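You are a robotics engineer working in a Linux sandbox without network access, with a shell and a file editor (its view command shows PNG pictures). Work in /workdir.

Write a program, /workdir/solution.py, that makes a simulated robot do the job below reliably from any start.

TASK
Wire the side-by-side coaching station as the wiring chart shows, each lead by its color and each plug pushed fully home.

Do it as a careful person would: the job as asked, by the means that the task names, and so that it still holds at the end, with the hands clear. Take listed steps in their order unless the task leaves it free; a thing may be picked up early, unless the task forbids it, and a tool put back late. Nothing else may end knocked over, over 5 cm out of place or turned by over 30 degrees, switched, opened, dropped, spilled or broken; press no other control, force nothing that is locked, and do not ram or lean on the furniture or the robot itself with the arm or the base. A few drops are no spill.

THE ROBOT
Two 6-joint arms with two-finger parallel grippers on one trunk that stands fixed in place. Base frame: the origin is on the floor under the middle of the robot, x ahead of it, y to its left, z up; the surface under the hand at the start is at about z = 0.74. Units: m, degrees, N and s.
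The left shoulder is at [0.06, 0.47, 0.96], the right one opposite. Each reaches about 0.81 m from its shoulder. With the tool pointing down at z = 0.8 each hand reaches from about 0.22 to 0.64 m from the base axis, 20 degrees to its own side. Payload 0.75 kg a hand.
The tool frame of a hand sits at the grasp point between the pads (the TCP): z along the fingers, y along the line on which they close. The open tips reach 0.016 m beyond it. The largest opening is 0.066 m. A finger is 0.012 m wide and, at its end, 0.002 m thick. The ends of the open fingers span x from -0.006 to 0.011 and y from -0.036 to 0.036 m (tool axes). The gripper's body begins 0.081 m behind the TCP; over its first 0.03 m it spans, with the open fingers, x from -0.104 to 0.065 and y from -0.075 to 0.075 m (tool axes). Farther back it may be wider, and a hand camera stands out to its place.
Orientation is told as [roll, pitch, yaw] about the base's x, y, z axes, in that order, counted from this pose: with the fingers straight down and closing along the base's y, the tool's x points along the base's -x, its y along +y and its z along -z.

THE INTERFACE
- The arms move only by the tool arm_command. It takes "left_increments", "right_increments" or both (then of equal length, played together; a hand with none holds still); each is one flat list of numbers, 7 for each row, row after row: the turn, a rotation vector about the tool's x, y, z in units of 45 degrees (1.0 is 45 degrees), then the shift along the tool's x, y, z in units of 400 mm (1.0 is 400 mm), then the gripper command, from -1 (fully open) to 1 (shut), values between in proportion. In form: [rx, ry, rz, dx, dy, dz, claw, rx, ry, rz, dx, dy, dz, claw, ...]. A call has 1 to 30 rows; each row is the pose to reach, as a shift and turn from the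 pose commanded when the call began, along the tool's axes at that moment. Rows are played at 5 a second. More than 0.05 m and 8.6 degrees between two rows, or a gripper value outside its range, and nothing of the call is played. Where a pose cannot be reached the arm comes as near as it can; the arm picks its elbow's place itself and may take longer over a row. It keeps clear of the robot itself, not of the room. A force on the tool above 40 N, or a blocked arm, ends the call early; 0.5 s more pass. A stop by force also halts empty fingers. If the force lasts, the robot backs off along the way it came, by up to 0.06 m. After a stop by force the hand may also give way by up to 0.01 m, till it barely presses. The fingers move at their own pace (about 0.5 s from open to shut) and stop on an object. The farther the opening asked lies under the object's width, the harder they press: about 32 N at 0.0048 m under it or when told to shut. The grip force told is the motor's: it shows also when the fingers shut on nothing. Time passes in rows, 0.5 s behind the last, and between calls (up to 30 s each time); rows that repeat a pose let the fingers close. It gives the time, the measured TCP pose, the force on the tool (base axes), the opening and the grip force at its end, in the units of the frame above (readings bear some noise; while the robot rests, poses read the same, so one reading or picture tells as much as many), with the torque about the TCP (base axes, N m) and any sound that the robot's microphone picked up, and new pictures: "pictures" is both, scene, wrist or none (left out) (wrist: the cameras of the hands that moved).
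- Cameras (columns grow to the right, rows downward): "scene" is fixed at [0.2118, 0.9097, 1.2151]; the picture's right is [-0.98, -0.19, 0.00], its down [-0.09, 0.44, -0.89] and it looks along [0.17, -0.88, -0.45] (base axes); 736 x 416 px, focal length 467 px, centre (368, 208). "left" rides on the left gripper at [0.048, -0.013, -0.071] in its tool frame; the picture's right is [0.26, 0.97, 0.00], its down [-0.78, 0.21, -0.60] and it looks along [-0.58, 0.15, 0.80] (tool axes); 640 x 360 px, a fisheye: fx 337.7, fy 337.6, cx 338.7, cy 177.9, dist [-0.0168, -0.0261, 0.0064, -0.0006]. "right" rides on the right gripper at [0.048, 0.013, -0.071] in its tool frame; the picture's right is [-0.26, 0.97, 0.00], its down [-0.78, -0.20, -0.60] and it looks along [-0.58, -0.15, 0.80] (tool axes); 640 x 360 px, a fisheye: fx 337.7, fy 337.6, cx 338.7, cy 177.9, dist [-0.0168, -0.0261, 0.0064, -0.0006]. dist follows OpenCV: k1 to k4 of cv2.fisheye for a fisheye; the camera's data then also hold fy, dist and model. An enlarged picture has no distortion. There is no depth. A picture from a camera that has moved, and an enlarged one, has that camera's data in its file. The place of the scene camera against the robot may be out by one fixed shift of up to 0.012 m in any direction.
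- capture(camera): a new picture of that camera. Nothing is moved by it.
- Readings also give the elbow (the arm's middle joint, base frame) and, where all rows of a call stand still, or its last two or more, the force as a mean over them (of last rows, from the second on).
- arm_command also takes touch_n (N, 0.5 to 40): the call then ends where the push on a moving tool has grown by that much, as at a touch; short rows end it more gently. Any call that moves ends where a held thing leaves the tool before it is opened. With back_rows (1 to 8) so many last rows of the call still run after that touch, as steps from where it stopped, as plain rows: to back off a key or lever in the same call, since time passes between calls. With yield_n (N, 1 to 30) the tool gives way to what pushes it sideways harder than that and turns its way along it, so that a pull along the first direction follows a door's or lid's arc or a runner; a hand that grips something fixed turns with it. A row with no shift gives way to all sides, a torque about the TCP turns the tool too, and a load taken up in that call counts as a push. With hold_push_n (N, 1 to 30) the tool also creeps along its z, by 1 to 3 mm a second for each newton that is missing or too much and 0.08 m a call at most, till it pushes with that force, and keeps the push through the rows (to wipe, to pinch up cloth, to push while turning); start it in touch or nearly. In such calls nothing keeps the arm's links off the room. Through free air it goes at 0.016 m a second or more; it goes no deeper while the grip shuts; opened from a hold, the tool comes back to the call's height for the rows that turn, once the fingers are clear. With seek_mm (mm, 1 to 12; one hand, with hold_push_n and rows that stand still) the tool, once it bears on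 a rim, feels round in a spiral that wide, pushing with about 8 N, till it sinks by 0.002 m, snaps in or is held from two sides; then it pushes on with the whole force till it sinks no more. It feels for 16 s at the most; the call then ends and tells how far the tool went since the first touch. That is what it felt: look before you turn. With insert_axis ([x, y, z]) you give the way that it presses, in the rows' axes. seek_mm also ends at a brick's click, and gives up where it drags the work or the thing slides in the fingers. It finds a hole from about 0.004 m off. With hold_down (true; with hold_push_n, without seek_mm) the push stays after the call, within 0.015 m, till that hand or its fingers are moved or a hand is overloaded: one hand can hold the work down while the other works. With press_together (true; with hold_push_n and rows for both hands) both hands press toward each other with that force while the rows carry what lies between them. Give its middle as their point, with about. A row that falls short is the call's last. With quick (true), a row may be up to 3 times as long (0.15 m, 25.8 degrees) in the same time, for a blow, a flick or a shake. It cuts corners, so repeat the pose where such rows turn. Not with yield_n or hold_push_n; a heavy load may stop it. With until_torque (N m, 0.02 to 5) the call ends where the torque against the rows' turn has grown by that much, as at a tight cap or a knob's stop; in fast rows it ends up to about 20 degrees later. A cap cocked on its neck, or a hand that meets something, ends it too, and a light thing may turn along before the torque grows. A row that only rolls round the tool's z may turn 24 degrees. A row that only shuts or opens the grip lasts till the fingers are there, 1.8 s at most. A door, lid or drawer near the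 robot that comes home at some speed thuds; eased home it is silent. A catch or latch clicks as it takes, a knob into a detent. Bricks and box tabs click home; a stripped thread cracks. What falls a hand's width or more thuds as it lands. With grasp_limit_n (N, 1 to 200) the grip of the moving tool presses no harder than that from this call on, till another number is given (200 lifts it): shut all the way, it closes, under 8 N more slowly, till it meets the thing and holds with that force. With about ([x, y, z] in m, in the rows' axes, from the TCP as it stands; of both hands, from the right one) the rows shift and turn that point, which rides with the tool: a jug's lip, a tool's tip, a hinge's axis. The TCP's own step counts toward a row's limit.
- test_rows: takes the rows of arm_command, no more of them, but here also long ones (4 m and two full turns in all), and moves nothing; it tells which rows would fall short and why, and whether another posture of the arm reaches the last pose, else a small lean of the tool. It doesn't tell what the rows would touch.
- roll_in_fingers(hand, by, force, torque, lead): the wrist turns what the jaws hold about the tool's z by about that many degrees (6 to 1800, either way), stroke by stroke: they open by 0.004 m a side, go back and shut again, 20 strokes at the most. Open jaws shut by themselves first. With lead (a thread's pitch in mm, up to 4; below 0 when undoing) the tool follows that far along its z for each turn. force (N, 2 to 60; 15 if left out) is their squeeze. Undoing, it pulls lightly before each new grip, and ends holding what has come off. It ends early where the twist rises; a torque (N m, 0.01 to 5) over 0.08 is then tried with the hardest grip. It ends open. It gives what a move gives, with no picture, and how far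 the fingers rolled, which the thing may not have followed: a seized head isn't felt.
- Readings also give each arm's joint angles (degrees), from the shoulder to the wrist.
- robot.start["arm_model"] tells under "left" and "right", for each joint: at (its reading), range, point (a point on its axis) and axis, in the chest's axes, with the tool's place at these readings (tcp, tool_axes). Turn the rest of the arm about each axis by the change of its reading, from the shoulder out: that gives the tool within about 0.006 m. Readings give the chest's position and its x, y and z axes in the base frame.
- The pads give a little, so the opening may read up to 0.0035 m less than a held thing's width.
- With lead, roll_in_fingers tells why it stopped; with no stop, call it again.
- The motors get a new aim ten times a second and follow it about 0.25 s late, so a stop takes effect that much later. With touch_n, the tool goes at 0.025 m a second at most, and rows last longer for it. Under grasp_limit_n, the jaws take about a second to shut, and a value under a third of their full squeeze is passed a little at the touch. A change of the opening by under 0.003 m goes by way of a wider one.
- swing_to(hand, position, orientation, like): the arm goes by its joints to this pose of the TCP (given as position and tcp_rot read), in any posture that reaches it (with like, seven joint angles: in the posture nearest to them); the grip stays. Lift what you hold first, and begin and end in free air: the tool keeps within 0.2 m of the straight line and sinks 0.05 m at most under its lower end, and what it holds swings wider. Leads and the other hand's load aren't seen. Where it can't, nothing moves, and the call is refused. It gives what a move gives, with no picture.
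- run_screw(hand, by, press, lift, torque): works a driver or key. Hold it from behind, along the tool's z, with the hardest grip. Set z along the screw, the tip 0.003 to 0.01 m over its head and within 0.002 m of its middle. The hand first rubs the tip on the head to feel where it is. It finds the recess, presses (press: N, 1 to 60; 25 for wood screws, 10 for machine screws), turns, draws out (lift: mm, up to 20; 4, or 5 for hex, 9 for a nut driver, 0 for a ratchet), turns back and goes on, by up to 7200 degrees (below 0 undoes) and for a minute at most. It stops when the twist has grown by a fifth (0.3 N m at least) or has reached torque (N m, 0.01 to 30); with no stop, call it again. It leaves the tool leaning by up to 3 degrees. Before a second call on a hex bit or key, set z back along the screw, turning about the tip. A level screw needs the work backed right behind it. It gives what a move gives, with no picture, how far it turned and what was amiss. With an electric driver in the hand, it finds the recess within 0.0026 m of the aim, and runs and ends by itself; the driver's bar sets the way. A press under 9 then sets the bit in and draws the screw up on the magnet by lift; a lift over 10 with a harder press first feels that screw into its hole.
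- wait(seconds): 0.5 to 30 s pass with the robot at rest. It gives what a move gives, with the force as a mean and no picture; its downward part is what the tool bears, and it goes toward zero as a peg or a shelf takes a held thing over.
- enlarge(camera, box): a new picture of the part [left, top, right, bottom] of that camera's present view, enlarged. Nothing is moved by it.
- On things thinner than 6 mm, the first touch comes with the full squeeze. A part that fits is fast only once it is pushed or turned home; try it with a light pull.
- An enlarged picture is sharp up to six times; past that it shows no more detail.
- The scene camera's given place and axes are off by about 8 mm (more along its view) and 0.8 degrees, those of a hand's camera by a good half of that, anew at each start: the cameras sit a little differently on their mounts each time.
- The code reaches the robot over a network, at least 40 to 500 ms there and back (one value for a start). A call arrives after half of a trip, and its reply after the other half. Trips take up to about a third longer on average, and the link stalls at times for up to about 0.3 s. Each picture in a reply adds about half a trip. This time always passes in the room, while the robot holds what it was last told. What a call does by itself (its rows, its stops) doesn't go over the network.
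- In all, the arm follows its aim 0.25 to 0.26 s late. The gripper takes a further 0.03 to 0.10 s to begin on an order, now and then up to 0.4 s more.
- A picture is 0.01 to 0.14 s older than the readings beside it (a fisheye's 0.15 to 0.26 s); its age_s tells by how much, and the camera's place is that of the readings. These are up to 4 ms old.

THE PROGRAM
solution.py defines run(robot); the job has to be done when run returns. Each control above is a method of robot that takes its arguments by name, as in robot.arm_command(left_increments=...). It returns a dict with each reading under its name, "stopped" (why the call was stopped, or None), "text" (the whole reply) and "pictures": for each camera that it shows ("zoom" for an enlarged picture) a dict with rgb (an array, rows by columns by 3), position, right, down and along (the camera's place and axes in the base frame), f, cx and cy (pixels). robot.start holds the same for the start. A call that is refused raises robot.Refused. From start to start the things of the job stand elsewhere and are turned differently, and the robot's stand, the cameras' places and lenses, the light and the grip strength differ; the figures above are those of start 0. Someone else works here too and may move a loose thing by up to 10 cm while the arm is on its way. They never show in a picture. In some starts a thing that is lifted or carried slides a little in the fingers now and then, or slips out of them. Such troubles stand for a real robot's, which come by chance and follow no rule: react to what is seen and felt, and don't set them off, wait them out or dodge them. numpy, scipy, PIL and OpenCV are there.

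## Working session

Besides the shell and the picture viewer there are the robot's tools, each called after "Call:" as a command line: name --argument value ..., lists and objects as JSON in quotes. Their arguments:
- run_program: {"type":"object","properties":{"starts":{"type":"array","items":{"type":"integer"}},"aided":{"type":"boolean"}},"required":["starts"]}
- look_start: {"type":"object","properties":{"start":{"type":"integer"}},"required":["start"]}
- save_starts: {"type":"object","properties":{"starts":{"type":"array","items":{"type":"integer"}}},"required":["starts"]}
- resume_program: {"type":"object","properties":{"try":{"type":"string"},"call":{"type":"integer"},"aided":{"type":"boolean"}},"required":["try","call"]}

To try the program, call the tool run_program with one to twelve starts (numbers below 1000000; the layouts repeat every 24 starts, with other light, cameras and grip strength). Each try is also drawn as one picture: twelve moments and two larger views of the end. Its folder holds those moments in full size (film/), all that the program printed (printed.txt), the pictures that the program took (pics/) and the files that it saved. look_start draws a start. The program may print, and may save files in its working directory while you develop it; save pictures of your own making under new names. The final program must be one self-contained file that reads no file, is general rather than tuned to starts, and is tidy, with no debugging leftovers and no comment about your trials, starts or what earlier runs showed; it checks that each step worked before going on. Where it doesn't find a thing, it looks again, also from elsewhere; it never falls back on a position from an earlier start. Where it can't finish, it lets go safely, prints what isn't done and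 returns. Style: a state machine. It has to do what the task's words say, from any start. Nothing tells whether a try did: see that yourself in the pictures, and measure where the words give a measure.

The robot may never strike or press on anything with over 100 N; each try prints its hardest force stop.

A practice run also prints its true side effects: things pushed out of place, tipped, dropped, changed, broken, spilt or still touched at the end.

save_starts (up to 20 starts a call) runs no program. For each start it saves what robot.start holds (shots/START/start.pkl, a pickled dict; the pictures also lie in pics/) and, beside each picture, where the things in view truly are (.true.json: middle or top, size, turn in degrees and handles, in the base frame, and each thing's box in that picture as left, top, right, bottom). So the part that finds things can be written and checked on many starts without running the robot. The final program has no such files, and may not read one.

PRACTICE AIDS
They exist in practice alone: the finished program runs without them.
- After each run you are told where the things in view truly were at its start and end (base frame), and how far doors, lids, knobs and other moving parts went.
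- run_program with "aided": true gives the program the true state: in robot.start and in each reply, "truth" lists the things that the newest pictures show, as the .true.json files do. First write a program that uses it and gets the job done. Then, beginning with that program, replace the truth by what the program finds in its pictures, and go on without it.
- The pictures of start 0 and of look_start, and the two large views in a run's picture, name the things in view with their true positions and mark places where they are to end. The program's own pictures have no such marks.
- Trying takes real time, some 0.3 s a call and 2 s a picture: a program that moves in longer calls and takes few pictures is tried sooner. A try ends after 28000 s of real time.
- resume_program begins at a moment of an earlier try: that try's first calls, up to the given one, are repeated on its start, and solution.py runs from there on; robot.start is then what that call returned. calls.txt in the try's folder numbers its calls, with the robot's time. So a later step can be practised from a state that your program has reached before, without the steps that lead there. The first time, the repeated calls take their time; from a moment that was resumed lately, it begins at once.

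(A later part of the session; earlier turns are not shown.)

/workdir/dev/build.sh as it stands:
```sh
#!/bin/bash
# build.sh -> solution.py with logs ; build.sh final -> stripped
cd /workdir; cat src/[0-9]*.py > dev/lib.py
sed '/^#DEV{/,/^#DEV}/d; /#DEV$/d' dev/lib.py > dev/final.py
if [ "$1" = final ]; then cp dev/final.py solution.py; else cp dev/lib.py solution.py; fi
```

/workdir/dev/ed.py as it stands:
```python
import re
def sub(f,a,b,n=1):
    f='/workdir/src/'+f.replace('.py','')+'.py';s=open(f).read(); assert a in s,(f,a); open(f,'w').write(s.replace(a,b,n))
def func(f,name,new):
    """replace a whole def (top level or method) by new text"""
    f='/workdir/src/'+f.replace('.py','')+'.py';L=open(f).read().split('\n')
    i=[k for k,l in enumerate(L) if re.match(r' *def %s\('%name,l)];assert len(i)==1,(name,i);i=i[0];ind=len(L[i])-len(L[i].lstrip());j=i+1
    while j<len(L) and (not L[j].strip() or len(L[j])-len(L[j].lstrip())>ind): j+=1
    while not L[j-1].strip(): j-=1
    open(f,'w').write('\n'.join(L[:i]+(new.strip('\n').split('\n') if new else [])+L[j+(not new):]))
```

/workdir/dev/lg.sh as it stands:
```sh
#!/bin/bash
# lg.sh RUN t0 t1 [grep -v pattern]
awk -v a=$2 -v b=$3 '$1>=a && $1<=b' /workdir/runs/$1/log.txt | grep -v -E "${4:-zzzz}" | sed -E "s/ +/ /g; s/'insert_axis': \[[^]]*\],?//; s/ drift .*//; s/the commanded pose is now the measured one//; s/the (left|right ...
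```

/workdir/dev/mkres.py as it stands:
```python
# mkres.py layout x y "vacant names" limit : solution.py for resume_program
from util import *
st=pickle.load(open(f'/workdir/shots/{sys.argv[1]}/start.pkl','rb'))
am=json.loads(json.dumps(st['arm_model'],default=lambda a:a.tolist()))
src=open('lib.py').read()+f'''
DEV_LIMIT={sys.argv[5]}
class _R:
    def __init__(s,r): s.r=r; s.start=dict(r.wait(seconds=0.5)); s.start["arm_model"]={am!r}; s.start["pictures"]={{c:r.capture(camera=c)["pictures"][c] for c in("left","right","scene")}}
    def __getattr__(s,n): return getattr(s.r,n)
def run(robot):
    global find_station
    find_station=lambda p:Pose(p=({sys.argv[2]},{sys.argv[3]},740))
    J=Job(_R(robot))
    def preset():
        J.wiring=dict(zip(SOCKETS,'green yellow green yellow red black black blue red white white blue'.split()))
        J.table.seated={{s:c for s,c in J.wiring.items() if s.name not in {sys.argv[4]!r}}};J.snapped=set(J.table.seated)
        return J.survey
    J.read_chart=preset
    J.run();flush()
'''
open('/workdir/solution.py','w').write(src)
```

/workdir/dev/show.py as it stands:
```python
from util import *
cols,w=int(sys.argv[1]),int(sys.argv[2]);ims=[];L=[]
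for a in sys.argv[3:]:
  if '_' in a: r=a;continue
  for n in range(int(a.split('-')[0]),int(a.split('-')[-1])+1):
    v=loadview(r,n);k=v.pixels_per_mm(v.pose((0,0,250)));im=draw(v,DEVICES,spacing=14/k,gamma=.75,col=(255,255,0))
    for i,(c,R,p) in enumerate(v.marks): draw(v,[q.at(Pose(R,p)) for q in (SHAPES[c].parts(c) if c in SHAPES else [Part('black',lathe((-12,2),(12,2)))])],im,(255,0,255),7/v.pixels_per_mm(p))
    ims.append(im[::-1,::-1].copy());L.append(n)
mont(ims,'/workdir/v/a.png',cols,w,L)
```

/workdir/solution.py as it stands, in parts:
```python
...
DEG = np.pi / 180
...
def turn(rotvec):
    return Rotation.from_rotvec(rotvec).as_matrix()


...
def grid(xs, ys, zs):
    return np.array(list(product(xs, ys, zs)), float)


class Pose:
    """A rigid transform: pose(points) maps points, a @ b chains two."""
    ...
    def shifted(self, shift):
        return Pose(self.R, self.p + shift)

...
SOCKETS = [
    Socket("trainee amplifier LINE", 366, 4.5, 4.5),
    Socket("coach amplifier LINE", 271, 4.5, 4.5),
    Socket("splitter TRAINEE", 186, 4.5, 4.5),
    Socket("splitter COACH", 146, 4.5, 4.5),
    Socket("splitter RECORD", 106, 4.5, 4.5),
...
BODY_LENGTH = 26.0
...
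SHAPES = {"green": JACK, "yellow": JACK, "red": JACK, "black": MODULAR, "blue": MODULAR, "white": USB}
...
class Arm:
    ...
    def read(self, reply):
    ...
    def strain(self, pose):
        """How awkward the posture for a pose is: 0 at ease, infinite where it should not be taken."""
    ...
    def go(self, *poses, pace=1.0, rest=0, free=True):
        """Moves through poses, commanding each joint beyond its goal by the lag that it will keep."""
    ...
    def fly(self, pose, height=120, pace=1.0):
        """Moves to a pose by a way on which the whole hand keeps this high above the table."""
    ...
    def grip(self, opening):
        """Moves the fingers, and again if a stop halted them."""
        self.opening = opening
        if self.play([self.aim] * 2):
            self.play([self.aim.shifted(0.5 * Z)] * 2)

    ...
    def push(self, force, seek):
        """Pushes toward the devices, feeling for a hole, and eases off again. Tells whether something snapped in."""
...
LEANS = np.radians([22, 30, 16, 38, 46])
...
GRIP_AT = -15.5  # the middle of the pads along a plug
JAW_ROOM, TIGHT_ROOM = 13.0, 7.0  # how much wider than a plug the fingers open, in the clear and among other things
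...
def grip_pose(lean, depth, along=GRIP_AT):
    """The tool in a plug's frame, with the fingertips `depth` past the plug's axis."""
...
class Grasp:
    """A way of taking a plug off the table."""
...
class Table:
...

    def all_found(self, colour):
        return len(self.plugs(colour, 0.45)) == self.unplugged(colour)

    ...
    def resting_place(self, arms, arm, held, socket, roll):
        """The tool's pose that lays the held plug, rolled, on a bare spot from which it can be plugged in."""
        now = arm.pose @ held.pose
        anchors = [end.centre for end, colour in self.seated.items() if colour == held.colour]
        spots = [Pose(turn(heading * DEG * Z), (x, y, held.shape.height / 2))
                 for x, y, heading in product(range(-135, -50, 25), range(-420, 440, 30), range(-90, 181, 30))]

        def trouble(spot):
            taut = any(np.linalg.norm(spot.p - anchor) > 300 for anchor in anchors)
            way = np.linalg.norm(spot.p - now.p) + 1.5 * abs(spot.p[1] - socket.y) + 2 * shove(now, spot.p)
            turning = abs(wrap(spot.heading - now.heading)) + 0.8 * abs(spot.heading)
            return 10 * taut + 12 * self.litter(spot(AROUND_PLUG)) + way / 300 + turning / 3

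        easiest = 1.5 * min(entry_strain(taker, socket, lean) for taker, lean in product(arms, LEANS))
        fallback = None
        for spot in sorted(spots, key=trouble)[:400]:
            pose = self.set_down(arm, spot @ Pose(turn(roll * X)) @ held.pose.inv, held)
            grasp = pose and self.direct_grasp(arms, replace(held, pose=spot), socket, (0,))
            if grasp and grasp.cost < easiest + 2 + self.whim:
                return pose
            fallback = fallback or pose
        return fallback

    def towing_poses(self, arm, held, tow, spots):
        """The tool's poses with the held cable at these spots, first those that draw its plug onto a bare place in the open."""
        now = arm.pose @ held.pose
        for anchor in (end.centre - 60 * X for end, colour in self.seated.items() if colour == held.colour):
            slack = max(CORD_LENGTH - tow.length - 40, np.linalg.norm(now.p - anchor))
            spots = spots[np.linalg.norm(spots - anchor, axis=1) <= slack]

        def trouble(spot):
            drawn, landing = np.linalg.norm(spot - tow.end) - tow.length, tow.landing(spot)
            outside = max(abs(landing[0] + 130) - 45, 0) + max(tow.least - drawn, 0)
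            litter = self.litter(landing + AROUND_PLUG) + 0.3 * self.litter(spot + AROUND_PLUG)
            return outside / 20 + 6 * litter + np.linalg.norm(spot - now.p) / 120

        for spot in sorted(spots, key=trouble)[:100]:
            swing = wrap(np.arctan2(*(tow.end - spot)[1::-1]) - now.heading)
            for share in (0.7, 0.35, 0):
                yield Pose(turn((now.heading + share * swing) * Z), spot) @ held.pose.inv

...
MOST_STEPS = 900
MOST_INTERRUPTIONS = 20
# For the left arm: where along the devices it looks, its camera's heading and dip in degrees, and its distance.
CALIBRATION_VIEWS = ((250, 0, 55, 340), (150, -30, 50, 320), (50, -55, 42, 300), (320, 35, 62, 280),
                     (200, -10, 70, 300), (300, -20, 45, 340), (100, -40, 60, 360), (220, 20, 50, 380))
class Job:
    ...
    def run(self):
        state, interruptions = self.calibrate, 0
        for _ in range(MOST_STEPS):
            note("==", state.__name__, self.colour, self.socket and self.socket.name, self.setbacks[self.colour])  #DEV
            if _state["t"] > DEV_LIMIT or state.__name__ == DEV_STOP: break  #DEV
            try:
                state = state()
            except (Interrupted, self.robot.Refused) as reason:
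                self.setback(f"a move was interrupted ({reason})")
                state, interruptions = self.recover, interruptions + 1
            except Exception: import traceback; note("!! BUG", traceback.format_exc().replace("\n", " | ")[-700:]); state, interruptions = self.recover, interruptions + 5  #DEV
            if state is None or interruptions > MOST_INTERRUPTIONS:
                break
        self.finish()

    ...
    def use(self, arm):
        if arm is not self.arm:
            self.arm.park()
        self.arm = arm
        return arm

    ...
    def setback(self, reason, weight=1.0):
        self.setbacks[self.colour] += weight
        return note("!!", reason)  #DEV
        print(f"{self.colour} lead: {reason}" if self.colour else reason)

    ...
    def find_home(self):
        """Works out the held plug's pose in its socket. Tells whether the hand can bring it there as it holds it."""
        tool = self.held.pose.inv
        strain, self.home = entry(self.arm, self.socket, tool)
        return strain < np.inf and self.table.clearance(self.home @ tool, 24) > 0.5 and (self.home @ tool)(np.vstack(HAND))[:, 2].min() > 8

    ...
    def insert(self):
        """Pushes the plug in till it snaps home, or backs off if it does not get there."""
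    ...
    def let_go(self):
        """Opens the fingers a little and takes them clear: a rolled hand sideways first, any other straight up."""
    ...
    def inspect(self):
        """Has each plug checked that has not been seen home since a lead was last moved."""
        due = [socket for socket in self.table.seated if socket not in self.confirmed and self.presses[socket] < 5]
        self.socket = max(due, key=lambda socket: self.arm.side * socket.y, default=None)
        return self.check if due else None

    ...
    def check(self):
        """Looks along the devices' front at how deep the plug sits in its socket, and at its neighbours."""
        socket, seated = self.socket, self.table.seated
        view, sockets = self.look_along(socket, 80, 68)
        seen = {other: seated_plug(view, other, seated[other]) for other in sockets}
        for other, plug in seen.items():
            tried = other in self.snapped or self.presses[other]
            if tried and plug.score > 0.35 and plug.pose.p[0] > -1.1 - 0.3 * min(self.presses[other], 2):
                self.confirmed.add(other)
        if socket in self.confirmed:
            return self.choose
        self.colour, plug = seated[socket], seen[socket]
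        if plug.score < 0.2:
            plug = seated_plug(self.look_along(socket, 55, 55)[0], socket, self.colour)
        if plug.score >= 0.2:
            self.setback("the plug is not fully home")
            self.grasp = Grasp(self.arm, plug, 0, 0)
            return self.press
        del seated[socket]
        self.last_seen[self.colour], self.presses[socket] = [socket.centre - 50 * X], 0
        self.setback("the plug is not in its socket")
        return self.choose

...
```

```bash
cd /workdir/dev; python - <<'E'
from ed import *
sub('80_job','MOST_INTERRUPTIONS = 20\n','MOST_INTERRUPTIONS = 20\nMOST_PRESSES = 8  # tries at bringing home a plug that stands out of its socket\n')
sub('80_job','self.presses[socket] < 5]','self.presses[socket] < MOST_PRESSES]')
sub('80_job','''        if socket in self.confirmed:
            return self.choose
''','''        if socket in self.confirmed or self.presses[socket] >= MOST_PRESSES:
            return self.choose
''')
sub('80_job','''            return self.press
''','''            return self.pull_out if self.presses[socket] % 3 == 2 and plug.pose.p[0] < -1.7 else self.press
''')
func('80_job','press','''
    def grip_in_socket(self, along):
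        """Grips the plug that stands out of its socket at this place along it, and returns the plug as it is held."""
        plug = self.grasp.plug
        self.presses[self.socket] += 1
        grips = [(arm, Pose(p=plug.pose.p) @ grip_pose(lean, 6, along), lean) for arm, lean in product(self.arms, LEANS)]
        arm, pose, lean = min(grips, key=lambda grip: grip[0].strain(grip[1].shifted(10 * X)) + abs(grip[2] - 26 * DEG))
        self.use(arm).opening = plug.across + JAW_ROOM
        arm.fly(pose.shifted((-12, 0, 35)))
        for offset in ((-8, 0, 18), (-4, 0, 1), (0, 0, 0)):
            arm.go(pose.shifted(offset), pace=0.3)
        arm.grip(0)
        return replace(plug, pose=grip_pose(lean, 6, along).inv)

    def press(self):
        """Pushes home a plug that stands out of its socket, gripping it first behind its body and next time at it."""
        self.grip_in_socket(GRIP_AT - 2 if self.presses[self.socket] % 3 else -BODY_LENGTH - 8)
        self.arm.push(24, 4)
        self.let_go()
        return self.check

    def pull_out(self):
        """Pulls out a plug that will not go home, and sweeps its tip round the socket to clear away a pinched cable."""
        socket, held = self.socket, self.grip_in_socket(GRIP_AT)
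        below = Pose(p=(-80, socket.y, held.shape.height / 2))
        self.held, self.tow, self.misses = held, None, 0
        self.grasp = Grasp(self.arm, replace(held, pose=below), LEANS[1], 0)
        self.last_seen[self.colour].insert(0, below.p)
        self.confirmed.clear()
        del self.table.seated[socket]
        clear = Pose(p=socket.centre - (held.shape.tip[0] + 1.5) * X) @ held.pose.inv
        self.arm.go(clear.shifted(-14 * X), pace=0.15, rest=1, free=False)
        self.arm.go(*[clear.shifted(turn(k * X) @ Z * min(3 * k, 17)) for k in range(13)], pace=0.2, free=False)
        self.arm.go(clear.shifted((-50, 0, 40)), pace=0.3)
        return self.carry if self.find_home() else self.put_down
''')
sub('80_job','except (Interrupted, self.robot.Refused) as reason:\n                self.setback(f"a move was interrupted ({reason})")','except (Interrupted, self.robot.Refused, ValueError, IndexError, cv2.error) as reason:\n                self.setback(f"a step was cut short ({reason})")')
E
./build.sh; sed -n 125,140p ../runs/018_start34/calls.txt; tail -60 ../runs/018_start34/solution.py; grep -n "station" ../runs/018_start34/log.txt | head -3
```

```text
125 242.3 s arm_command
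126 244.4 s arm_command
127 244.5 s enlarge
128 251.0 s arm_command
129 251.2 s enlarge
130 252.6 s arm_command
131 253.4 s arm_command
132 254.2 s arm_command
133 255.3 s arm_command
134 256.3 s arm_command
135 257.1 s arm_command
136 275.1 s arm_command
137 276.0 s arm_command
138 293.6 s arm_command
139 294.4 s arm_command
140 295.4 s arm_command
    def check(self):
        """Looks along the devices' front at how deep the plug sits in its socket, and at its neighbours."""
        socket, seated = self.socket, self.table.seated
        view, sockets = self.look_along(socket, 80, 68)
        seen = {other: seated_plug(view, other, seated[other]) for other in sockets}
        for other, plug in seen.items():
            tried = other in self.snapped or self.presses[other]
            if tried and plug.score > 0.35 and plug.pose.p[0] > -1.1 - 0.3 * min(self.presses[other], 2):
                self.confirmed.add(other)
        if socket in self.confirmed:
            return self.choose
        self.colour, plug = seated[socket], seen[socket]
        if plug.score < 0.2:
            plug = seated_plug(self.look_along(socket, 55, 55)[0], socket, self.colour)
        if plug.score >= 0.2:
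            self.setback("the plug is not fully home")
            self.grasp = Grasp(self.arm, plug, 0, 0)
            return self.press
        del seated[socket]
        self.last_seen[self.colour], self.presses[socket] = [socket.centre - 50 * X], 0
        self.setback("the plug is not in its socket")
        return self.choose

    def press(self):
        """Grips a plug that stands out of its socket, by turns at its body and behind it, and pushes it home."""
        socket, plug = self.socket, self.grasp.plug
        self.presses[socket] += 1
        along = -BODY_LENGTH - 8 if self.presses[socket] % 2 else GRIP_AT - 2
        grips = [(arm, Pose(p=plug.pose.p) @ grip_pose(lean, 6, along), lean) for arm, lean in product(self.arms, LEANS)]
        arm, pose, _ = min(grips, key=lambda grip: grip[0].strain(grip[1].shifted(10 * X)) + abs(grip[2] - 26 * DEG))
        self.use(arm).opening = plug.across + JAW_ROOM
        arm.fly(pose.shifted((-12, 0, 35)))
        for offset in ((-8, 0, 18), (-4, 0, 1), (0, 0, 0)):
            arm.go(pose.shifted(offset), pace=0.3)
        arm.grip(0)
        arm.push(24, 4)
        self.let_go()
        return self.check


def run(robot):
    Job(robot).run()
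    flush()  #DEV
DEV_LIMIT=620
_carry=Job.carry;_choose=Job.choose
def carry(self):
    if self.table.unplugged(self.colour)==1 and not TUNE.get("dropped"):
        TUNE["dropped"]=self.colour;arm=self.arm
        y=[s.y for s in self.table.seated][0]
        poses=[Pose(turn(h*DEG*Z),(x,y+dy,22))@self.held.pose.inv for x in(-365,-345,-325) for dy in(0,arm.side*80,arm.side*160) for h in(150,-150,110,-110,70,-70)]
        arm.fly(next(p for p in poses if arm.strain(p)<2),height=50,pace=0.6);self.last_seen[self.colour]=[np.array([-270.,y,6])];note("DROP")
        return self.let_go
    return _carry(self)
def choose(self):
    c=TUNE.get("dropped")
    if c:
        for o in SHAPES:
            if o!=c: self.setbacks[o]=99
    return _choose(self)
Job.carry=carry;Job.choose=choose
```

```bash
cd /workdir/dev; python mkres.py 10 581 38 "" 700; python - <<'E'
s=open('/workdir/solution.py').read()
s=s.replace("J.table.seated={s:c for s,c in J.wiring.items() if s.name not in ''};J.snapped=set(J.table.seated)\n        return J.survey","J.table.seated={s:c for s,c in J.wiring.items() if c=='yellow'};J.snapped={SOCKETS[3]};J.presses[SOCKETS[1]]=2\n        for o in SHAPES:\n            if o!='yellow': J.setbacks[o]=99\n        return J.choose")
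open('/workdir/solution.py','w').write(s)
E
tail -12 ../solution.py | cut -c1-200
```

```text
def run(robot):
    global find_station
    find_station=lambda p:Pose(p=(581,38,740))
    J=Job(_R(robot))
    def preset():
        J.wiring=dict(zip(SOCKETS,'green yellow green yellow red black black blue red white white blue'.split()))
        J.table.seated={s:c for s,c in J.wiring.items() if c=='yellow'};J.snapped={SOCKETS[3]};J.presses[SOCKETS[1]]=2
        for o in SHAPES:
            if o!='yellow': J.setbacks[o]=99
        return J.choose
    J.read_chart=preset
    J.run();flush()
```

Call:
resume_program --try "018_start34" --call 141 --aided true

```text
start 34: the program ran to its end; ended at 633 s after 132 calls; force stops 0; side effects: none; picture: runs/019_start34/film.png
truly, at the start (base frame, m): green lead middle [0.393, 0.238, 0.746]; green plug middle [0.321, 0.344, 0.746], turned -143.0 degrees; green plug middle [0.371, 0.371, 0.746], turned -170.0 degrees; black lead middle [0.363, -0.04, 0.745]; black plug middle [0.332, 0.09, 0.746], turned 4.0 degrees; black plug middle [0.38, 0.093, 0.746], turned 4.0 degrees; white lead middle [0.393, -0.276, 0.743]; white plug middle [0.336, -0.157, 0.745], turned 15.0 degrees; white plug middle [0.382, -0.144, 0.745], turned 15.0 degrees; yellow lead middle [0.444, 0.267, 0.743]; yellow plug middle [0.445, 0.402, 0.746], turned -12.0 degrees; yellow plug middle [0.49, 0.394, 0.746], turned -6.0 degrees; red lead middle [0.41, -0.09, 0.743]; red plug middle [0.459, 0.036, 0.746], turned -32.0 degrees; red plug middle [0.5, 0.011, 0.746], turned -32.0 degrees; blue lead middle [0.515, -0.34, 0.743]
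truly, at the end (base frame, m): green lead middle [0.486, 0.244, 0.766]; black lead middle [0.363, -0.04, 0.745]; black plug middle [0.332, 0.09, 0.746], turned 4.0 degrees; black plug middle [0.38, 0.093, 0.746], turned 4.0 degrees; white lead middle [0.393, -0.276, 0.743]; white plug middle [0.336, -0.157, 0.745], turned 15.0 degrees; white plug middle [0.382, -0.144, 0.745], turned 15.0 degrees; yellow lead middle [0.548, 0.262, 0.77]; yellow plug middle [0.566, 0.31, 0.768], turned -89.0 degrees; yellow plug middle [0.569, 0.185, 0.768], turned -90.0 degrees; red lead middle [0.41, -0.09, 0.743]; red plug middle [0.459, 0.036, 0.746], turned -32.0 degrees; red plug middle [0.5, 0.011, 0.746], turned -32.0 degrees; blue lead middle [0.515, -0.34, 0.743]; blue plug middle [0.496, -0.206, 0.746], turned -2.0 degrees; blue plug middle [0.544, -0.208, 0.746], turned -2.0 degrees
Not done, or not seen done: green lead into trainee amplifier LINE, yellow lead into coach amplifier LINE, green lead into splitter TRAINEE, red lead into splitter RECORD, black lead into splitter PHONE, black lead into console AUDIO, blue lead into console NET, red lead into recorder INPUT, white lead into recorder USB, white lead into hub USB, blue lead into hub VOICE
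```

```bash
cd /workdir; dev/lg.sh 019_start34 360 640 "learn|located|pose |fits" | cut -c1-170
```

```text
 361.7 #39 l [-32.8 280.4 53.1] F [-0.8 0.9 -3.7] gap 10.3   [-0. -0.1 -0.16 0.09 0.18 -0.26] [-0.72 0.25 -1.47]
 363.3 #40 l [-81.5 270.1 79.6] F [ 3.7 -0.9 -3.1] gap 10.3   [-0.23 -0.18 0.08 0.93 0.09 -1.23] [ 0.59 -0.86 -0.57]
 363.3 == carry yellow coach amplifier LINE 1.0
 365.2 #41 l [-49.1 270.2 38.8] F [-0.3 0.2 1.9] gap 10.3   [-0.11 -0.09 -0.1 -0.3 -0.03 0.29] [-1.56 -0.84 -1.38]
 365.2 == align yellow coach amplifier LINE 1.0
 365.2 #42 view 19 l f 566.7
 365.2 in hand 0.47 [ 0. -0.52 0.33 -0.56 0.1 0.08]
 365.2 TRUTH align [0.535, 0.309, 0.767] err [ 2.46 12.4 2.35] yaw -89.0 tilt 90 [0.759, 0.775]
 366.8 #43 l [-41.2 270.5 40.4] F [-3.7 2.4 1.8] gap 10.3   [-0.05 -0.09 0.16 -0.1 -0.1 0.22] [ 0.26 -0.64 -0.13]
 367.6 #44 l [-36.8 271.1 40.8] F [-3.8 2.4 1.5] gap 10.3   [-0. -0.01 0.09 -0.07 -0.14 0.07] [ 0.14 -0.06 0.24]
 368.5 #45 l [-32.6 271.2 39.8] F [-3.9 1.4 1.2] gap 10.3   [ 0.02 -0.08 -0.02 -0.07 0.09 0.17] [-0.15 0.05 -0.77]
 368.5 TRUTH before [0.552, 0.31, 0.768] err [ 2.91 12.72 2.45] yaw -88.0 tilt 89 [0.76, 0.776]
 368.5 == insert yellow coach amplifier LINE 1.0
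 386.3 #46 l [-16.2 271.3 38.9] F [-14.5 1.4 3.6] gap 10.3 {'hold_push_n': 19, 'seek_mm': 1.5, } went: [0.0053, -0.0001, -0.0009]
 387.1 #47 l [-16.6 270.7 38.4] F [ 2. -1. 1.5] gap 10.3 
 387.1 TRUTH pushed [0.566, 0.31, 0.767] err [ 1.25 13.15 2.94] yaw -98.0 tilt 92 [0.759, 0.776]
 404.7 #48 l [-13.6 270.3 39.1] F [-15.4 7.4 -5.2] gap 10.3 {'hold_push_n': 24, 'seek_mm': 4, } went: [0.0032, -0.0002, -0.0002]
 405.5 #49 l [-13.7 270.1 38.6] F [0.7 5.4 4.1] gap 10.3 
 405.5 TRUTH pushed [0.567, 0.309, 0.767] err [-0.59 12.72 2.69] yaw -97.0 tilt 92 [0.759, 0.776]
 406.7 #50 l [-15.7 265. 38.6] F [ 1.4 3.8 -1.3] gap 21.1 
 408.4 #51 l [-28.3 258.2 88.4] F [ 3.4 -1.2 -1.8] gap 20.4 
 408.4 == check yellow coach amplifier LINE 1.0
 412.8 #52 l [-32.6 249.7 169.9] F [-5.5 1. -0.3] gap 66.0   [-1.62 2.22 -3.95 -0.08 3.58 -0.69] [ -8.39 -12.89 0.01]
 412.8 #53 view 20 l f 598.1
 412.8 seat 0.59 [-3.21 -0.03 -0.44] coach amplifier LINE
 412.8 !! the plug is not fully home
 412.8 == press yellow coach amplifier LINE 2.0
 417.7 #54 l [-50.3 271.3 75.7] F [0.9 0.7 0.6] gap 24.8   [-0.01 0.11 0.02 0.15 -0.18 0.16] [0.04 0.34 0.96]
 418.7 #55 l [-45.2 271.1 58.7] F [-4. 1.5 2.1] gap 24.8   [-0.02 -0. 0.2 0.35 -0.17 -0.45] [1.07 0.17 0.96]
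 419.7 #56 l [-42. 271.8 40.7] F [-3.1 1.7 1.1] gap 24.8   [ 0.12 0.04 -0.13 -0.01 0.25 -0.01] [ 0.26 0.79 -0.06]
 420.6 #57 l [-38.2 271.4 40. ] F [-3.5 1.1 1.2] gap 24.8   [ 0.01 0.01 0.02 0.19 -0.1 -0.07] [0.12 0.45 0.18]
 421.8 #58 l [-38.1 271.7 39.2] F [-5.6 0.1 2.7] gap 6.1 
 439.0 #59 l [-36.2 272.8 38.1] F [-15.2 0.3 1.7] gap 6.0 {'hold_push_n': 24, 'seek_mm': 4, } went: [0.0017, 0.0013, 0.0001]
 439.8 #60 l [-36.6 272.5 36.3] F [ 1.3 -1.3 1.9] gap 6.0 
 440.8 #61 l [-36.1 273.2 36.2] F [ 2.5 -1.3 -1.7] gap 18.0 
 442.4 #62 l [-48.1 271.5 89.8] F [ 4.4 -0.7 -2.4] gap 18.0 
 442.4 == check yellow coach amplifier LINE 2.0
 446.9 #63 l [-29.3 263.8 171.6] F [-5.1 2. 0.1] gap 66.0   [ 0.13 2.65 -4.39 -0.5 3.54 -0.35] [-5.08 1.28 1.71]
 446.9 #64 view 21 l f 631.6
 446.9 seat 0.54 [-2.48 0.11 -0.16] coach amplifier LINE
 446.9 !! the plug is not fully home
 446.9 == press yellow coach amplifier LINE 3.0
 451.8 #65 l [-32.5 271.5 76.1] F [ 0.2 -0.1 1.8] gap 25.0   [-0.08 0.02 0.19 0.62 -0.34 -0.61] [0.6 0.42 1.08]
 452.8 #66 l [-28.6 270.1 58.4] F [-3.7 1.2 0.8] gap 25.0   [-0.19 -0.1 0.27 0.42 -0.29 -0.52] [ 0.45 -0.98 0.3 ]
 453.8 #67 l [-25.4 270.1 41. ] F [-3.8 0.7 1.5] gap 25.0   [-0.19 -0.05 0.09 0.3 -0.18 -0.58] [-0.33 -1.02 -0.08]
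 454.6 #68 l [-22.3 271.1 39.7] F [-4.4 0.8 1.6] gap 25.0   [ 0.01 0.16 -0.41 -0.13 0.35 0.41] [-1.26 0.03 -0.32]
 456.2 #69 l [-20.9 271.7 40.1] F [-5.1 1.6 2.6] gap 10.5 
 473.5 #70 l [-17.9 271.3 39.2] F [-12.1 -2.1 8.1] gap 10.3 {'hold_push_n': 24, 'seek_mm': 4, } went: [0.0029, -0.0003, -0.0009]
 474.3 #71 l [-18.7 271.1 38.1] F [ 5.6 -2. 3.2] gap 10.3 
 475.5 #72 l [-21. 271.7 36.4] F [ 0.7 -0.7 -0.5] gap 20.4 
 477.1 #73 l [-34.2 272.8 85.9] F [ 4. -2. -1.5] gap 20.4 
 477.1 == check yellow coach amplifier LINE 3.0
 481.5 #74 l [-33. 263.8 166.8] F [-5.2 1.3 0.2] gap 66.0   [-0.17 2.74 -5.44 -0.05 3.95 -0.63] [-8.72 1.23 -3. ]
 481.5 #75 view 22 l f 626.1
 481.5 seat 0.55 [-2.34 0.08 -0.21] coach amplifier LINE
 481.5 !! the plug is not fully home
 481.5 == pull_out yellow coach amplifier LINE 4.0
 486.4 #76 l [-30.8 270.7 75.4] F [1. 0.7 2.2] gap 24.9   [ 0.02 0.08 -0.1 -0.18 0.24 0.5 ] [ 0.13 -0.38 0.41]
 487.4 #77 l [-26. 271.6 59.4] F [-3.6 2. 1.5] gap 24.9   [-0.04 -0.02 0.4 0.39 -0.65 -0.31] [0.91 0.51 1.38]
 488.4 #78 l [-22.4 271.6 41.2] F [-3.9 1. 1.4] gap 24.9   [ 0.07 0.07 -0.19 0.25 0.4 -0.33] [0.51 0.53 0.16]
 489.2 #79 l [-18.9 270.7 39.8] F [-3.7 2. 1.2] gap 24.9   [-0.05 -0.05 0.05 0.06 -0.04 -0.04] [-0.01 -0.34 -0.18]
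 490.5 #80 l [-18.7 271.3 39.4] F [-2.9 0.3 3.3] gap 10.3 
 492.3 #81 l [-47.2 269.8 38.5] F [ 4.2 -2.5 -2.3] gap 10.3   [-0.29 -0.22 0.01 0.59 -0.12 -0.68] [-1.14 -1.2 -1.72]
 499.1 #82 l [-33.9 274.4 20.9] F [ 3.6 -1.7 -1.8] gap 10.3 
 500.9 #83 l [-32.8 279.1 53.8] F [-0.3 0.2 -2.8] gap 10.3   [-0.11 -0.08 0.04 -0.18 -0.1 0.28] [-0.71 -0.97 -0.72]
 502.5 #84 l [-81.1 270.3 80.4] F [ 3.6 -2. -1.6] gap 10.3   [ 0.02 -0.05 0.07 -0.13 0.27 0.05] [ 0.94 -0.72 0.14]
 502.5 == carry yellow coach amplifier LINE 4.0
 504.4 #85 l [-48.3 272.5 40.4] F [ 1. -0.3 1.9] gap 10.3   [ 0.04 0.12 -0.16 0.34 -0.21 -0.21] [-0.76 1.47 0.19]
 504.4 == align yellow coach amplifier LINE 4.0
 504.4 #86 view 23 l f 569.3
 504.4 in hand 0.47 [ 0. -1.14 0.03 -0.31 -0.02 -0.03]
 504.4 TRUTH align [0.536, 0.311, 0.769] err [ 1.88 12.32 2.79] yaw -91.0 tilt 90 [0.761, 0.776]
 506.0 #87 l [-42.6 271.9 40.1] F [-3.9 2.1 0.9] gap 10.3   [ 0.1 -0. -0.08 -0.5 -0.15 0.74] [-1.07 0.7 -0.75]
 506.8 #88 l [-37.2 272.3 40.6] F [-3. 1.2 1. ] gap 10.3   [-0.01 -0.01 -0.06 0.6 -0.1 -0.8 ] [-0.15 1.06 -0.27]
 507.7 #89 l [-31.9 270.4 39.8] F [-3.3 1.8 0.5] gap 10.3   [ 0.02 -0.3 0.42 -0.53 -0.25 0.74] [ 0.63 -0.8 -1.03]
 508.7 #90 l [-41.9 270.4 39.8] F [ 3.3 -1.4 -1.2] gap 10.3   [-0.09 -0.13 0.03 -0.06 0.06 -0.3 ] [-0.36 -0.83 -0.97]
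 509.7 #91 l [-37.3 271.1 42.2] F [-3. 2.1 1.4] gap 10.3   [-0.11 0.28 -0.33 0.62 0.26 -0.54] [-0.3 -0.08 1.35]
 510.6 #92 l [-32. 271.2 42. ] F [-4.2 1.5 1. ] gap 10.3   [-0.03 0.17 -0.16 0.42 0.27 -0.17] [0.5 0.02 1.13]
 511.6 #93 l [-41.5 270.6 40.7] F [ 4. -1.7 -2.7] gap 10.3   [-0.01 -0.1 0.27 -0.47 -0.35 0.36] [ 0.03 -0.6 -0.08]
 512.6 #94 l [-36.8 271. 42.2] F [-3.3 1.6 2.1] gap 10.3   [-0.05 0.16 -0.02 0.18 -0.06 -0.25] [ 0.2 -0.24 1.36]
 513.5 #95 l [-32.2 271.6 41.2] F [-3.3 1.1 1.1] gap 10.3   [ 0.05 0.03 0. 0.06 -0.01 0.14] [0.3 0.45 0.34]
 513.5 TRUTH before [0.552, 0.31, 0.77] err [ 2. 12.54 3.12] yaw -87.0 tilt 89 [0.762, 0.777]
 513.5 == insert yellow coach amplifier LINE 4.0
 531.3 #96 l [-15.6 271.3 40.4] F [-16.3 1.2 4.4] gap 10.3 {'hold_push_n': 19, 'seek_mm': 1.5, } went: [0.0058, -0.0001, 0.0007]
 532.1 #97 l [-16. 271.1 39.3] F [-0.2 1. 5. ] gap 10.3 
 532.1 TRUTH pushed [0.567, 0.309, 0.768] err [ 1.14 12.31 3.12] yaw -90.0 tilt 90 [0.76, 0.775]
 549.5 #98 l [-14.1 271.6 38.4] F [-10. -2.3 3.5] gap 10.3 {'hold_push_n': 24, 'seek_mm': 4, } went: [0.0021, 0.0004, -0.0012]
 550.3 #99 l [-16. 271.3 38.1] F [10.7 -3.2 -3.2] gap 10.3 
 550.3 TRUTH pushed [0.566, 0.31, 0.767] err [-0. 13.15 3.31] yaw -104.0 tilt 93 [0.758, 0.775]
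 551.5 #100 l [-17.8 271.1 37.4] F [ 3.7 -0.5 -2. ] gap 20.4 
 553.2 #101 l [-30.1 271. 93.5] F [ 4. -0.3 -2.5] gap 20.4 
 553.2 == check yellow coach amplifier LINE 4.0
 557.6 #102 l [-33.3 264. 175.3] F [-5.3 1.8 -0.6] gap 65.8   [-0.12 3.87 -5.77 -0.16 3.99 -0.47] [-9.11 1.41 5.42]
 557.6 #103 view 24 l f 640.7
 557.6 seat 0.57 [-3. 0.03 -0.5 ] coach amplifier LINE
 557.6 !! the plug is not fully home
 557.6 == press yellow coach amplifier LINE 5.0
 562.4 #104 l [-49.1 269.4 73.6] F [ 0. -1.1 0.7] gap 24.8   [-0.36 -0.35 0.28 1.17 -0. -1.19] [ 0.98 -1.64 -1.11]
 563.6 #105 l [-45.4 272.4 58.8] F [-4.1 1.4 1. ] gap 24.8   [ 0.14 0.15 -0.06 0.21 0.02 -0.02] [0.64 1.4 1.07]
 564.6 #106 l [-42.2 271.7 40.6] F [-3.7 1.5 2.2] gap 24.8   [ 0.01 0.01 -0.05 0.26 -0.05 -0.15] [-0.16 0.67 -0.15]
 565.4 #107 l [-38.1 271.6 40.3] F [-4.1 1.7 0.9] gap 24.8   [ 0.17 0.09 0.04 -0.77 -0.13 0.96] [0. 0.53 0.59]
 566.6 #108 l [-38. 271.7 39.9] F [-5.1 -0.1 2.7] gap 6.1 
 583.8 #109 l [-36.4 272.9 39.7] F [-10.3 -1.7 -2.4] gap 6.3 {'hold_push_n': 24, 'seek_mm': 4, } went: [0.0014, 0.0013, 0.0009]
 584.6 #110 l [-36.8 272.3 37.8] F [ 5.1 -1.5 0.5] gap 6.3 
 585.9 #111 l [-37.4 271.6 37.6] F [ 3.4 -0.6 -2. ] gap 18.3 
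 587.5 #112 l [-50. 272. 91.3] F [ 4.6 -1. -1.8] gap 18.3 
 587.5 == check yellow coach amplifier LINE 5.0
 591.9 #113 l [-30. 262.8 171.8] F [-6.2 0.8 -1.1] gap 65.8   [ 0.22 2.81 -4.66 -1.13 3.75 0.09] [-5.75 0.21 1.92]
 591.9 #114 view 25 l f 625.5
 591.9 seat 0.53 [-2.49 0.08 -0.2 ] coach amplifier LINE
 591.9 !! the plug is not fully home
 591.9 == press yellow coach amplifier LINE 6.0
 596.7 #115 l [-33.5 271.9 75.8] F [ 0.7 -0.4 1.7] gap 24.8   [-0.09 0.22 -0.33 0.84 0.17 -0.87] [-0.45 0.78 0.74]
 597.7 #116 l [-28.5 270.8 58.3] F [-3.6 1.6 1.7] gap 24.8   [-0.1 -0.15 0.43 0.23 -0.6 -0.25] [ 0.53 -0.25 0.32]
 598.8 #117 l [-23.8 270. 40. ] F [-3.5 1.1 0.7] gap 24.8   [-0.15 -0.26 0.16 0.69 0.34 -0.92] [ 1.29 -1.08 -0.99]
 599.7 #118 l [-21.1 271.3 39.8] F [-3.4 1.8 1.2] gap 24.8   [ 0.01 0.01 -0.09 0.17 0.13 -0.3 ] [-0.02 0.24 -0.18]
 600.9 #119 l [-20.9 271. 39.9] F [-6.7 1.9 3.6] gap 10.3 
 618.1 #120 l [-18.2 270.9 41. ] F [-12.9 -1.2 -1.4] gap 10.3 {'hold_push_n': 24, 'seek_mm': 4, } went: [0.0023, 0.0, 0.0012]
 618.9 #121 l [-18.9 270.6 40.4] F [ 4.6 -1.4 0.3] gap 10.3 
 620.1 #122 l [-19.3 269.7 40.7] F [ 3.8 -2.1 -1.8] gap 20.4 
 621.8 #123 l [-31.2 268.3 95.3] F [ 5.1 -0.9 -2.3] gap 20.4 
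 621.8 == check yellow coach amplifier LINE 6.0
 626.2 #124 l [-30.7 262.3 175.6] F [-6.3 1.4 -1.1] gap 66.0   [-0.39 3.26 -4.64 0.37 3.52 -0.76] [-6.43 -0.19 5.76]
 626.2 #125 view 26 l f 639.2
 626.2 seat 0.56 [-2.27 -0.02 -0.14] coach amplifier LINE
 626.2 == choose yellow coach amplifier LINE 6.0
 626.2 == inspect yellow coach amplifier LINE 6.0
 626.2 == check yellow splitter COACH 6.0
 628.6 #126 l [-27.1 164.4 157.3] F [-5.8 2.1 -0.4] gap 66.0   [-0.19 0.06 -0.74 0.35 0.44 0.02] [-1.91 0.08 -3.66]
 628.6 #127 view 27 l f 625.5
 628.6 seat 0.54 [ 0.15 0.31 -0.68] splitter COACH
 628.6 == choose yellow splitter COACH 6.0
 628.6 == inspect yellow splitter COACH 6.0
 632.9 #128 l [-269.6 438. 223.7] F [ 4.4 -0.2 -0.2] gap 66.0   [ 0.41 0.67 -0.24 -0.89 0.68 0.44] [ 1.11 -1.03 1.78]
```

```bash
cd /workdir/dev; python show.py 3 560 019_start34 1 2 4 19 20 23
```

```text
(no output)
```

View /workdir/v/a.png

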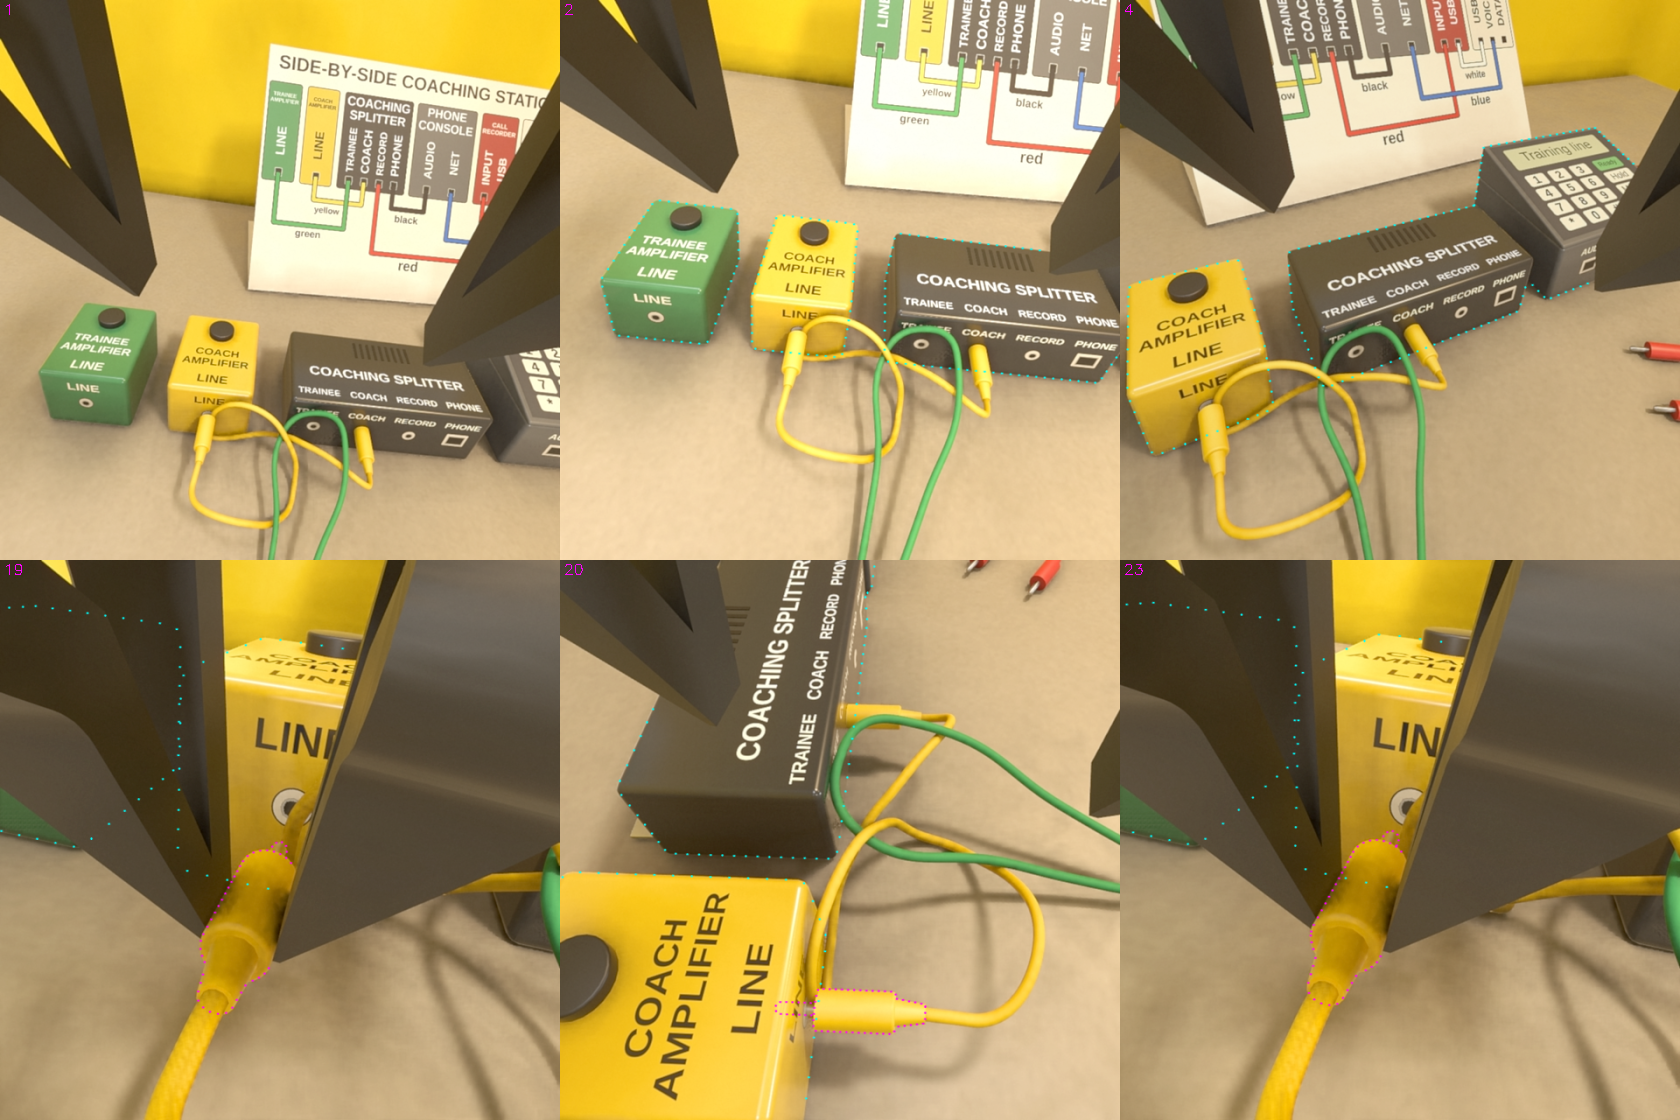

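```bash
cd /workdir/dev; python - <<'E'
from ed import *
func('80_job','pull_out','''
    def pull_out(self):
        """Pulls out a plug that will not go home, and stretches its lead to undo any loop that is pinched under it."""
        socket, held = self.socket, self.grip_in_socket(GRIP_AT)
        below = Pose(p=(-80, socket.y, held.shape.height / 2))
        self.held, self.tow, self.misses = held, None, 0
        self.grasp = Grasp(self.arm, replace(held, pose=below), LEANS[1], 0)
        self.last_seen[self.colour].insert(0, below.p)
        self.confirmed.clear()
        del self.table.seated[socket]
        self.arm.go(self.arm.pose.shifted(-30 * X), pace=0.15, rest=1, free=False)
        if pose := self.table.stretching_place(self.arm, held, socket):
            self.arm.go(pose, pace=0.4)
        return self.carry if self.find_home() else self.put_down
''')
sub('70_plan','''    def towing_poses(''','''    def stretching_place(self, arm, held, socket):
        """The tool's pose that holds a plug far out from the devices, as far as its lead allows, or None."""
        spots = grid((-220, -170), socket.y + np.arange(-200, 201, 50), (70, 120))
        anchors = self.anchors(held.colour) or [socket.centre]
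        stretch = np.linalg.norm(spots - anchors[0], axis=1)
        order = np.argsort(np.where(stretch < 360, -stretch, stretch) + 60 * self.random.random(len(spots)))
        poses = (Pose(p=spot) @ held.pose.inv for spot in spots[order])
        return next((pose for pose in poses if arm.strain(pose) < 1.5), None)

    def towing_poses(''')
sub('70_plan','''    def all_found(''','''    def anchors(self, colour):
        """Where the lead is plugged in."""
        return [socket.centre for socket, seated in self.seated.items() if seated == colour]

    def all_found(''')
sub('70_plan','''        now = arm.pose @ held.pose
        anchors = [end.centre for end, colour in self.seated.items() if colour == held.colour]
''','''        now, anchors = arm.pose @ held.pose, self.anchors(held.colour)
''')
sub('70_plan','for anchor in (end.centre - 60 * X for end, colour in self.seated.items() if colour == held.colour):','for anchor in (end - 60 * X for end in self.anchors(held.colour)):')
E
./build.sh; cat > res34.sh <<'F'
python mkres.py 10 581 38 "" ${1:-520}; python - <<'E'
s=open('/workdir/solution.py').read()
s=s.replace("J.table.seated={s:c for s,c in J.wiring.items() if s.name not in ''};J.snapped=set(J.table.seated)\n        return J.survey","J.table.seated={s:c for s,c in J.wiring.items() if c=='yellow'};J.snapped={SOCKETS[3]};J.presses[SOCKETS[1]]=2\n        for o in SHAPES:\n            if o!='yellow': J.setbacks[o]=99\n        return J.choose").replace("    J.read_chart=preset","    J.read_chart=preset;J.arms=J.arms[:1];J.arm=J.arms[0]")
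open('/workdir/solution.py','w').write(s)
E
F
bash res34.sh 480
```

```text
(no output)
```

Call:
resume_program --try "018_start34" --call 141 --aided true

```text
start 34: the program ran to its end; ended at 358 s after 38 calls; force stops 0; side effects: none; picture: runs/020_start34/film.png
truly, at the start (base frame, m): green lead middle [0.393, 0.238, 0.746]; green plug middle [0.321, 0.344, 0.746], turned -143.0 degrees; green plug middle [0.371, 0.371, 0.746], turned -170.0 degrees; black lead middle [0.363, -0.04, 0.745]; black plug middle [0.332, 0.09, 0.746], turned 4.0 degrees; black plug middle [0.38, 0.093, 0.746], turned 4.0 degrees; white lead middle [0.393, -0.276, 0.743]; white plug middle [0.336, -0.157, 0.745], turned 15.0 degrees; white plug middle [0.382, -0.144, 0.745], turned 15.0 degrees; yellow lead middle [0.444, 0.267, 0.743]; yellow plug middle [0.445, 0.402, 0.746], turned -12.0 degrees; yellow plug middle [0.49, 0.394, 0.746], turned -6.0 degrees; red lead middle [0.41, -0.09, 0.743]; red plug middle [0.459, 0.036, 0.746], turned -32.0 degrees; red plug middle [0.5, 0.011, 0.746], turned -32.0 degrees; blue lead middle [0.515, -0.34, 0.743]
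truly, at the end (base frame, m): green lead middle [0.29, 0.309, 0.709]; black lead middle [0.363, -0.04, 0.745]; black plug middle [0.332, 0.09, 0.746], turned 4.0 degrees; black plug middle [0.38, 0.093, 0.746], turned 4.0 degrees; white lead middle [0.393, -0.276, 0.743]; white plug middle [0.336, -0.157, 0.745], turned 15.0 degrees; white plug middle [0.382, -0.144, 0.745], turned 15.0 degrees; yellow lead middle [0.445, 0.268, 0.77]; yellow plug middle [0.569, 0.31, 0.768], turned -90.0 degrees; yellow plug middle [0.569, 0.185, 0.768], turned -90.0 degrees; red lead middle [0.41, -0.09, 0.743]; red plug middle [0.459, 0.036, 0.746], turned -32.0 degrees; red plug middle [0.5, 0.011, 0.746], turned -32.0 degrees; blue lead middle [0.515, -0.34, 0.743]; blue plug middle [0.496, -0.206, 0.746], turned -2.0 degrees; blue plug middle [0.544, -0.208, 0.746], turned -2.0 degrees
Not done, or not seen done: green lead into trainee amplifier LINE, green lead into splitter TRAINEE, red lead into splitter RECORD, black lead into splitter PHONE, black lead into console AUDIO, blue lead into console NET, red lead into recorder INPUT, white lead into recorder USB, white lead into hub USB, blue lead into hub VOICE
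```

```bash
cd /workdir/dev; python - <<'E'
from ed import *
sub('70_plan','grid((-220, -170), socket.y + np.arange(-200, 201, 50), (70, 120))','grid((-150, -110), socket.y + np.arange(-150, 151, 50), (150, 200, 250))')
sub('70_plan','holds a plug far out from the devices, as far as its lead allows','holds a plug up and away from the devices, as far as its lead allows')
E
./build.sh; bash res34.sh 480
```

```text
(no output)
```

Call:
resume_program --try "018_start34" --call 141 --aided true

```text
start 34: the program ran to its end; ended at 359 s after 38 calls; force stops 0; side effects: none; picture: runs/021_start34/film.png
truly, at the start (base frame, m): green lead middle [0.393, 0.238, 0.746]; green plug middle [0.321, 0.344, 0.746], turned -143.0 degrees; green plug middle [0.371, 0.371, 0.746], turned -170.0 degrees; black lead middle [0.363, -0.04, 0.745]; black plug middle [0.332, 0.09, 0.746], turned 4.0 degrees; black plug middle [0.38, 0.093, 0.746], turned 4.0 degrees; white lead middle [0.393, -0.276, 0.743]; white plug middle [0.336, -0.157, 0.745], turned 15.0 degrees; white plug middle [0.382, -0.144, 0.745], turned 15.0 degrees; yellow lead middle [0.444, 0.267, 0.743]; yellow plug middle [0.445, 0.402, 0.746], turned -12.0 degrees; yellow plug middle [0.49, 0.394, 0.746], turned -6.0 degrees; red lead middle [0.41, -0.09, 0.743]; red plug middle [0.459, 0.036, 0.746], turned -32.0 degrees; red plug middle [0.5, 0.011, 0.746], turned -32.0 degrees; blue lead middle [0.515, -0.34, 0.743]
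truly, at the end (base frame, m): green lead middle [0.445, 0.267, 0.747]; black lead middle [0.363, -0.04, 0.745]; black plug middle [0.332, 0.09, 0.746], turned 4.0 degrees; black plug middle [0.38, 0.093, 0.746], turned 4.0 degrees; white lead middle [0.393, -0.276, 0.743]; white plug middle [0.336, -0.157, 0.745], turned 15.0 degrees; white plug middle [0.382, -0.144, 0.745], turned 15.0 degrees; yellow lead middle [0.558, 0.256, 0.784]; yellow plug middle [0.569, 0.31, 0.768], turned -90.0 degrees; yellow plug middle [0.569, 0.185, 0.768], turned -90.0 degrees; red lead middle [0.41, -0.09, 0.743]; red plug middle [0.459, 0.036, 0.746], turned -32.0 degrees; red plug middle [0.5, 0.011, 0.746], turned -32.0 degrees; blue lead middle [0.515, -0.34, 0.743]; blue plug middle [0.496, -0.206, 0.746], turned -2.0 degrees; blue plug middle [0.544, -0.208, 0.746], turned -2.0 degrees
Not done, or not seen done: green lead into trainee amplifier LINE, green lead into splitter TRAINEE, red lead into splitter RECORD, black lead into splitter PHONE, black lead into console AUDIO, blue lead into console NET, red lead into recorder INPUT, white lead into recorder USB, white lead into hub USB, blue lead into hub VOICE
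```

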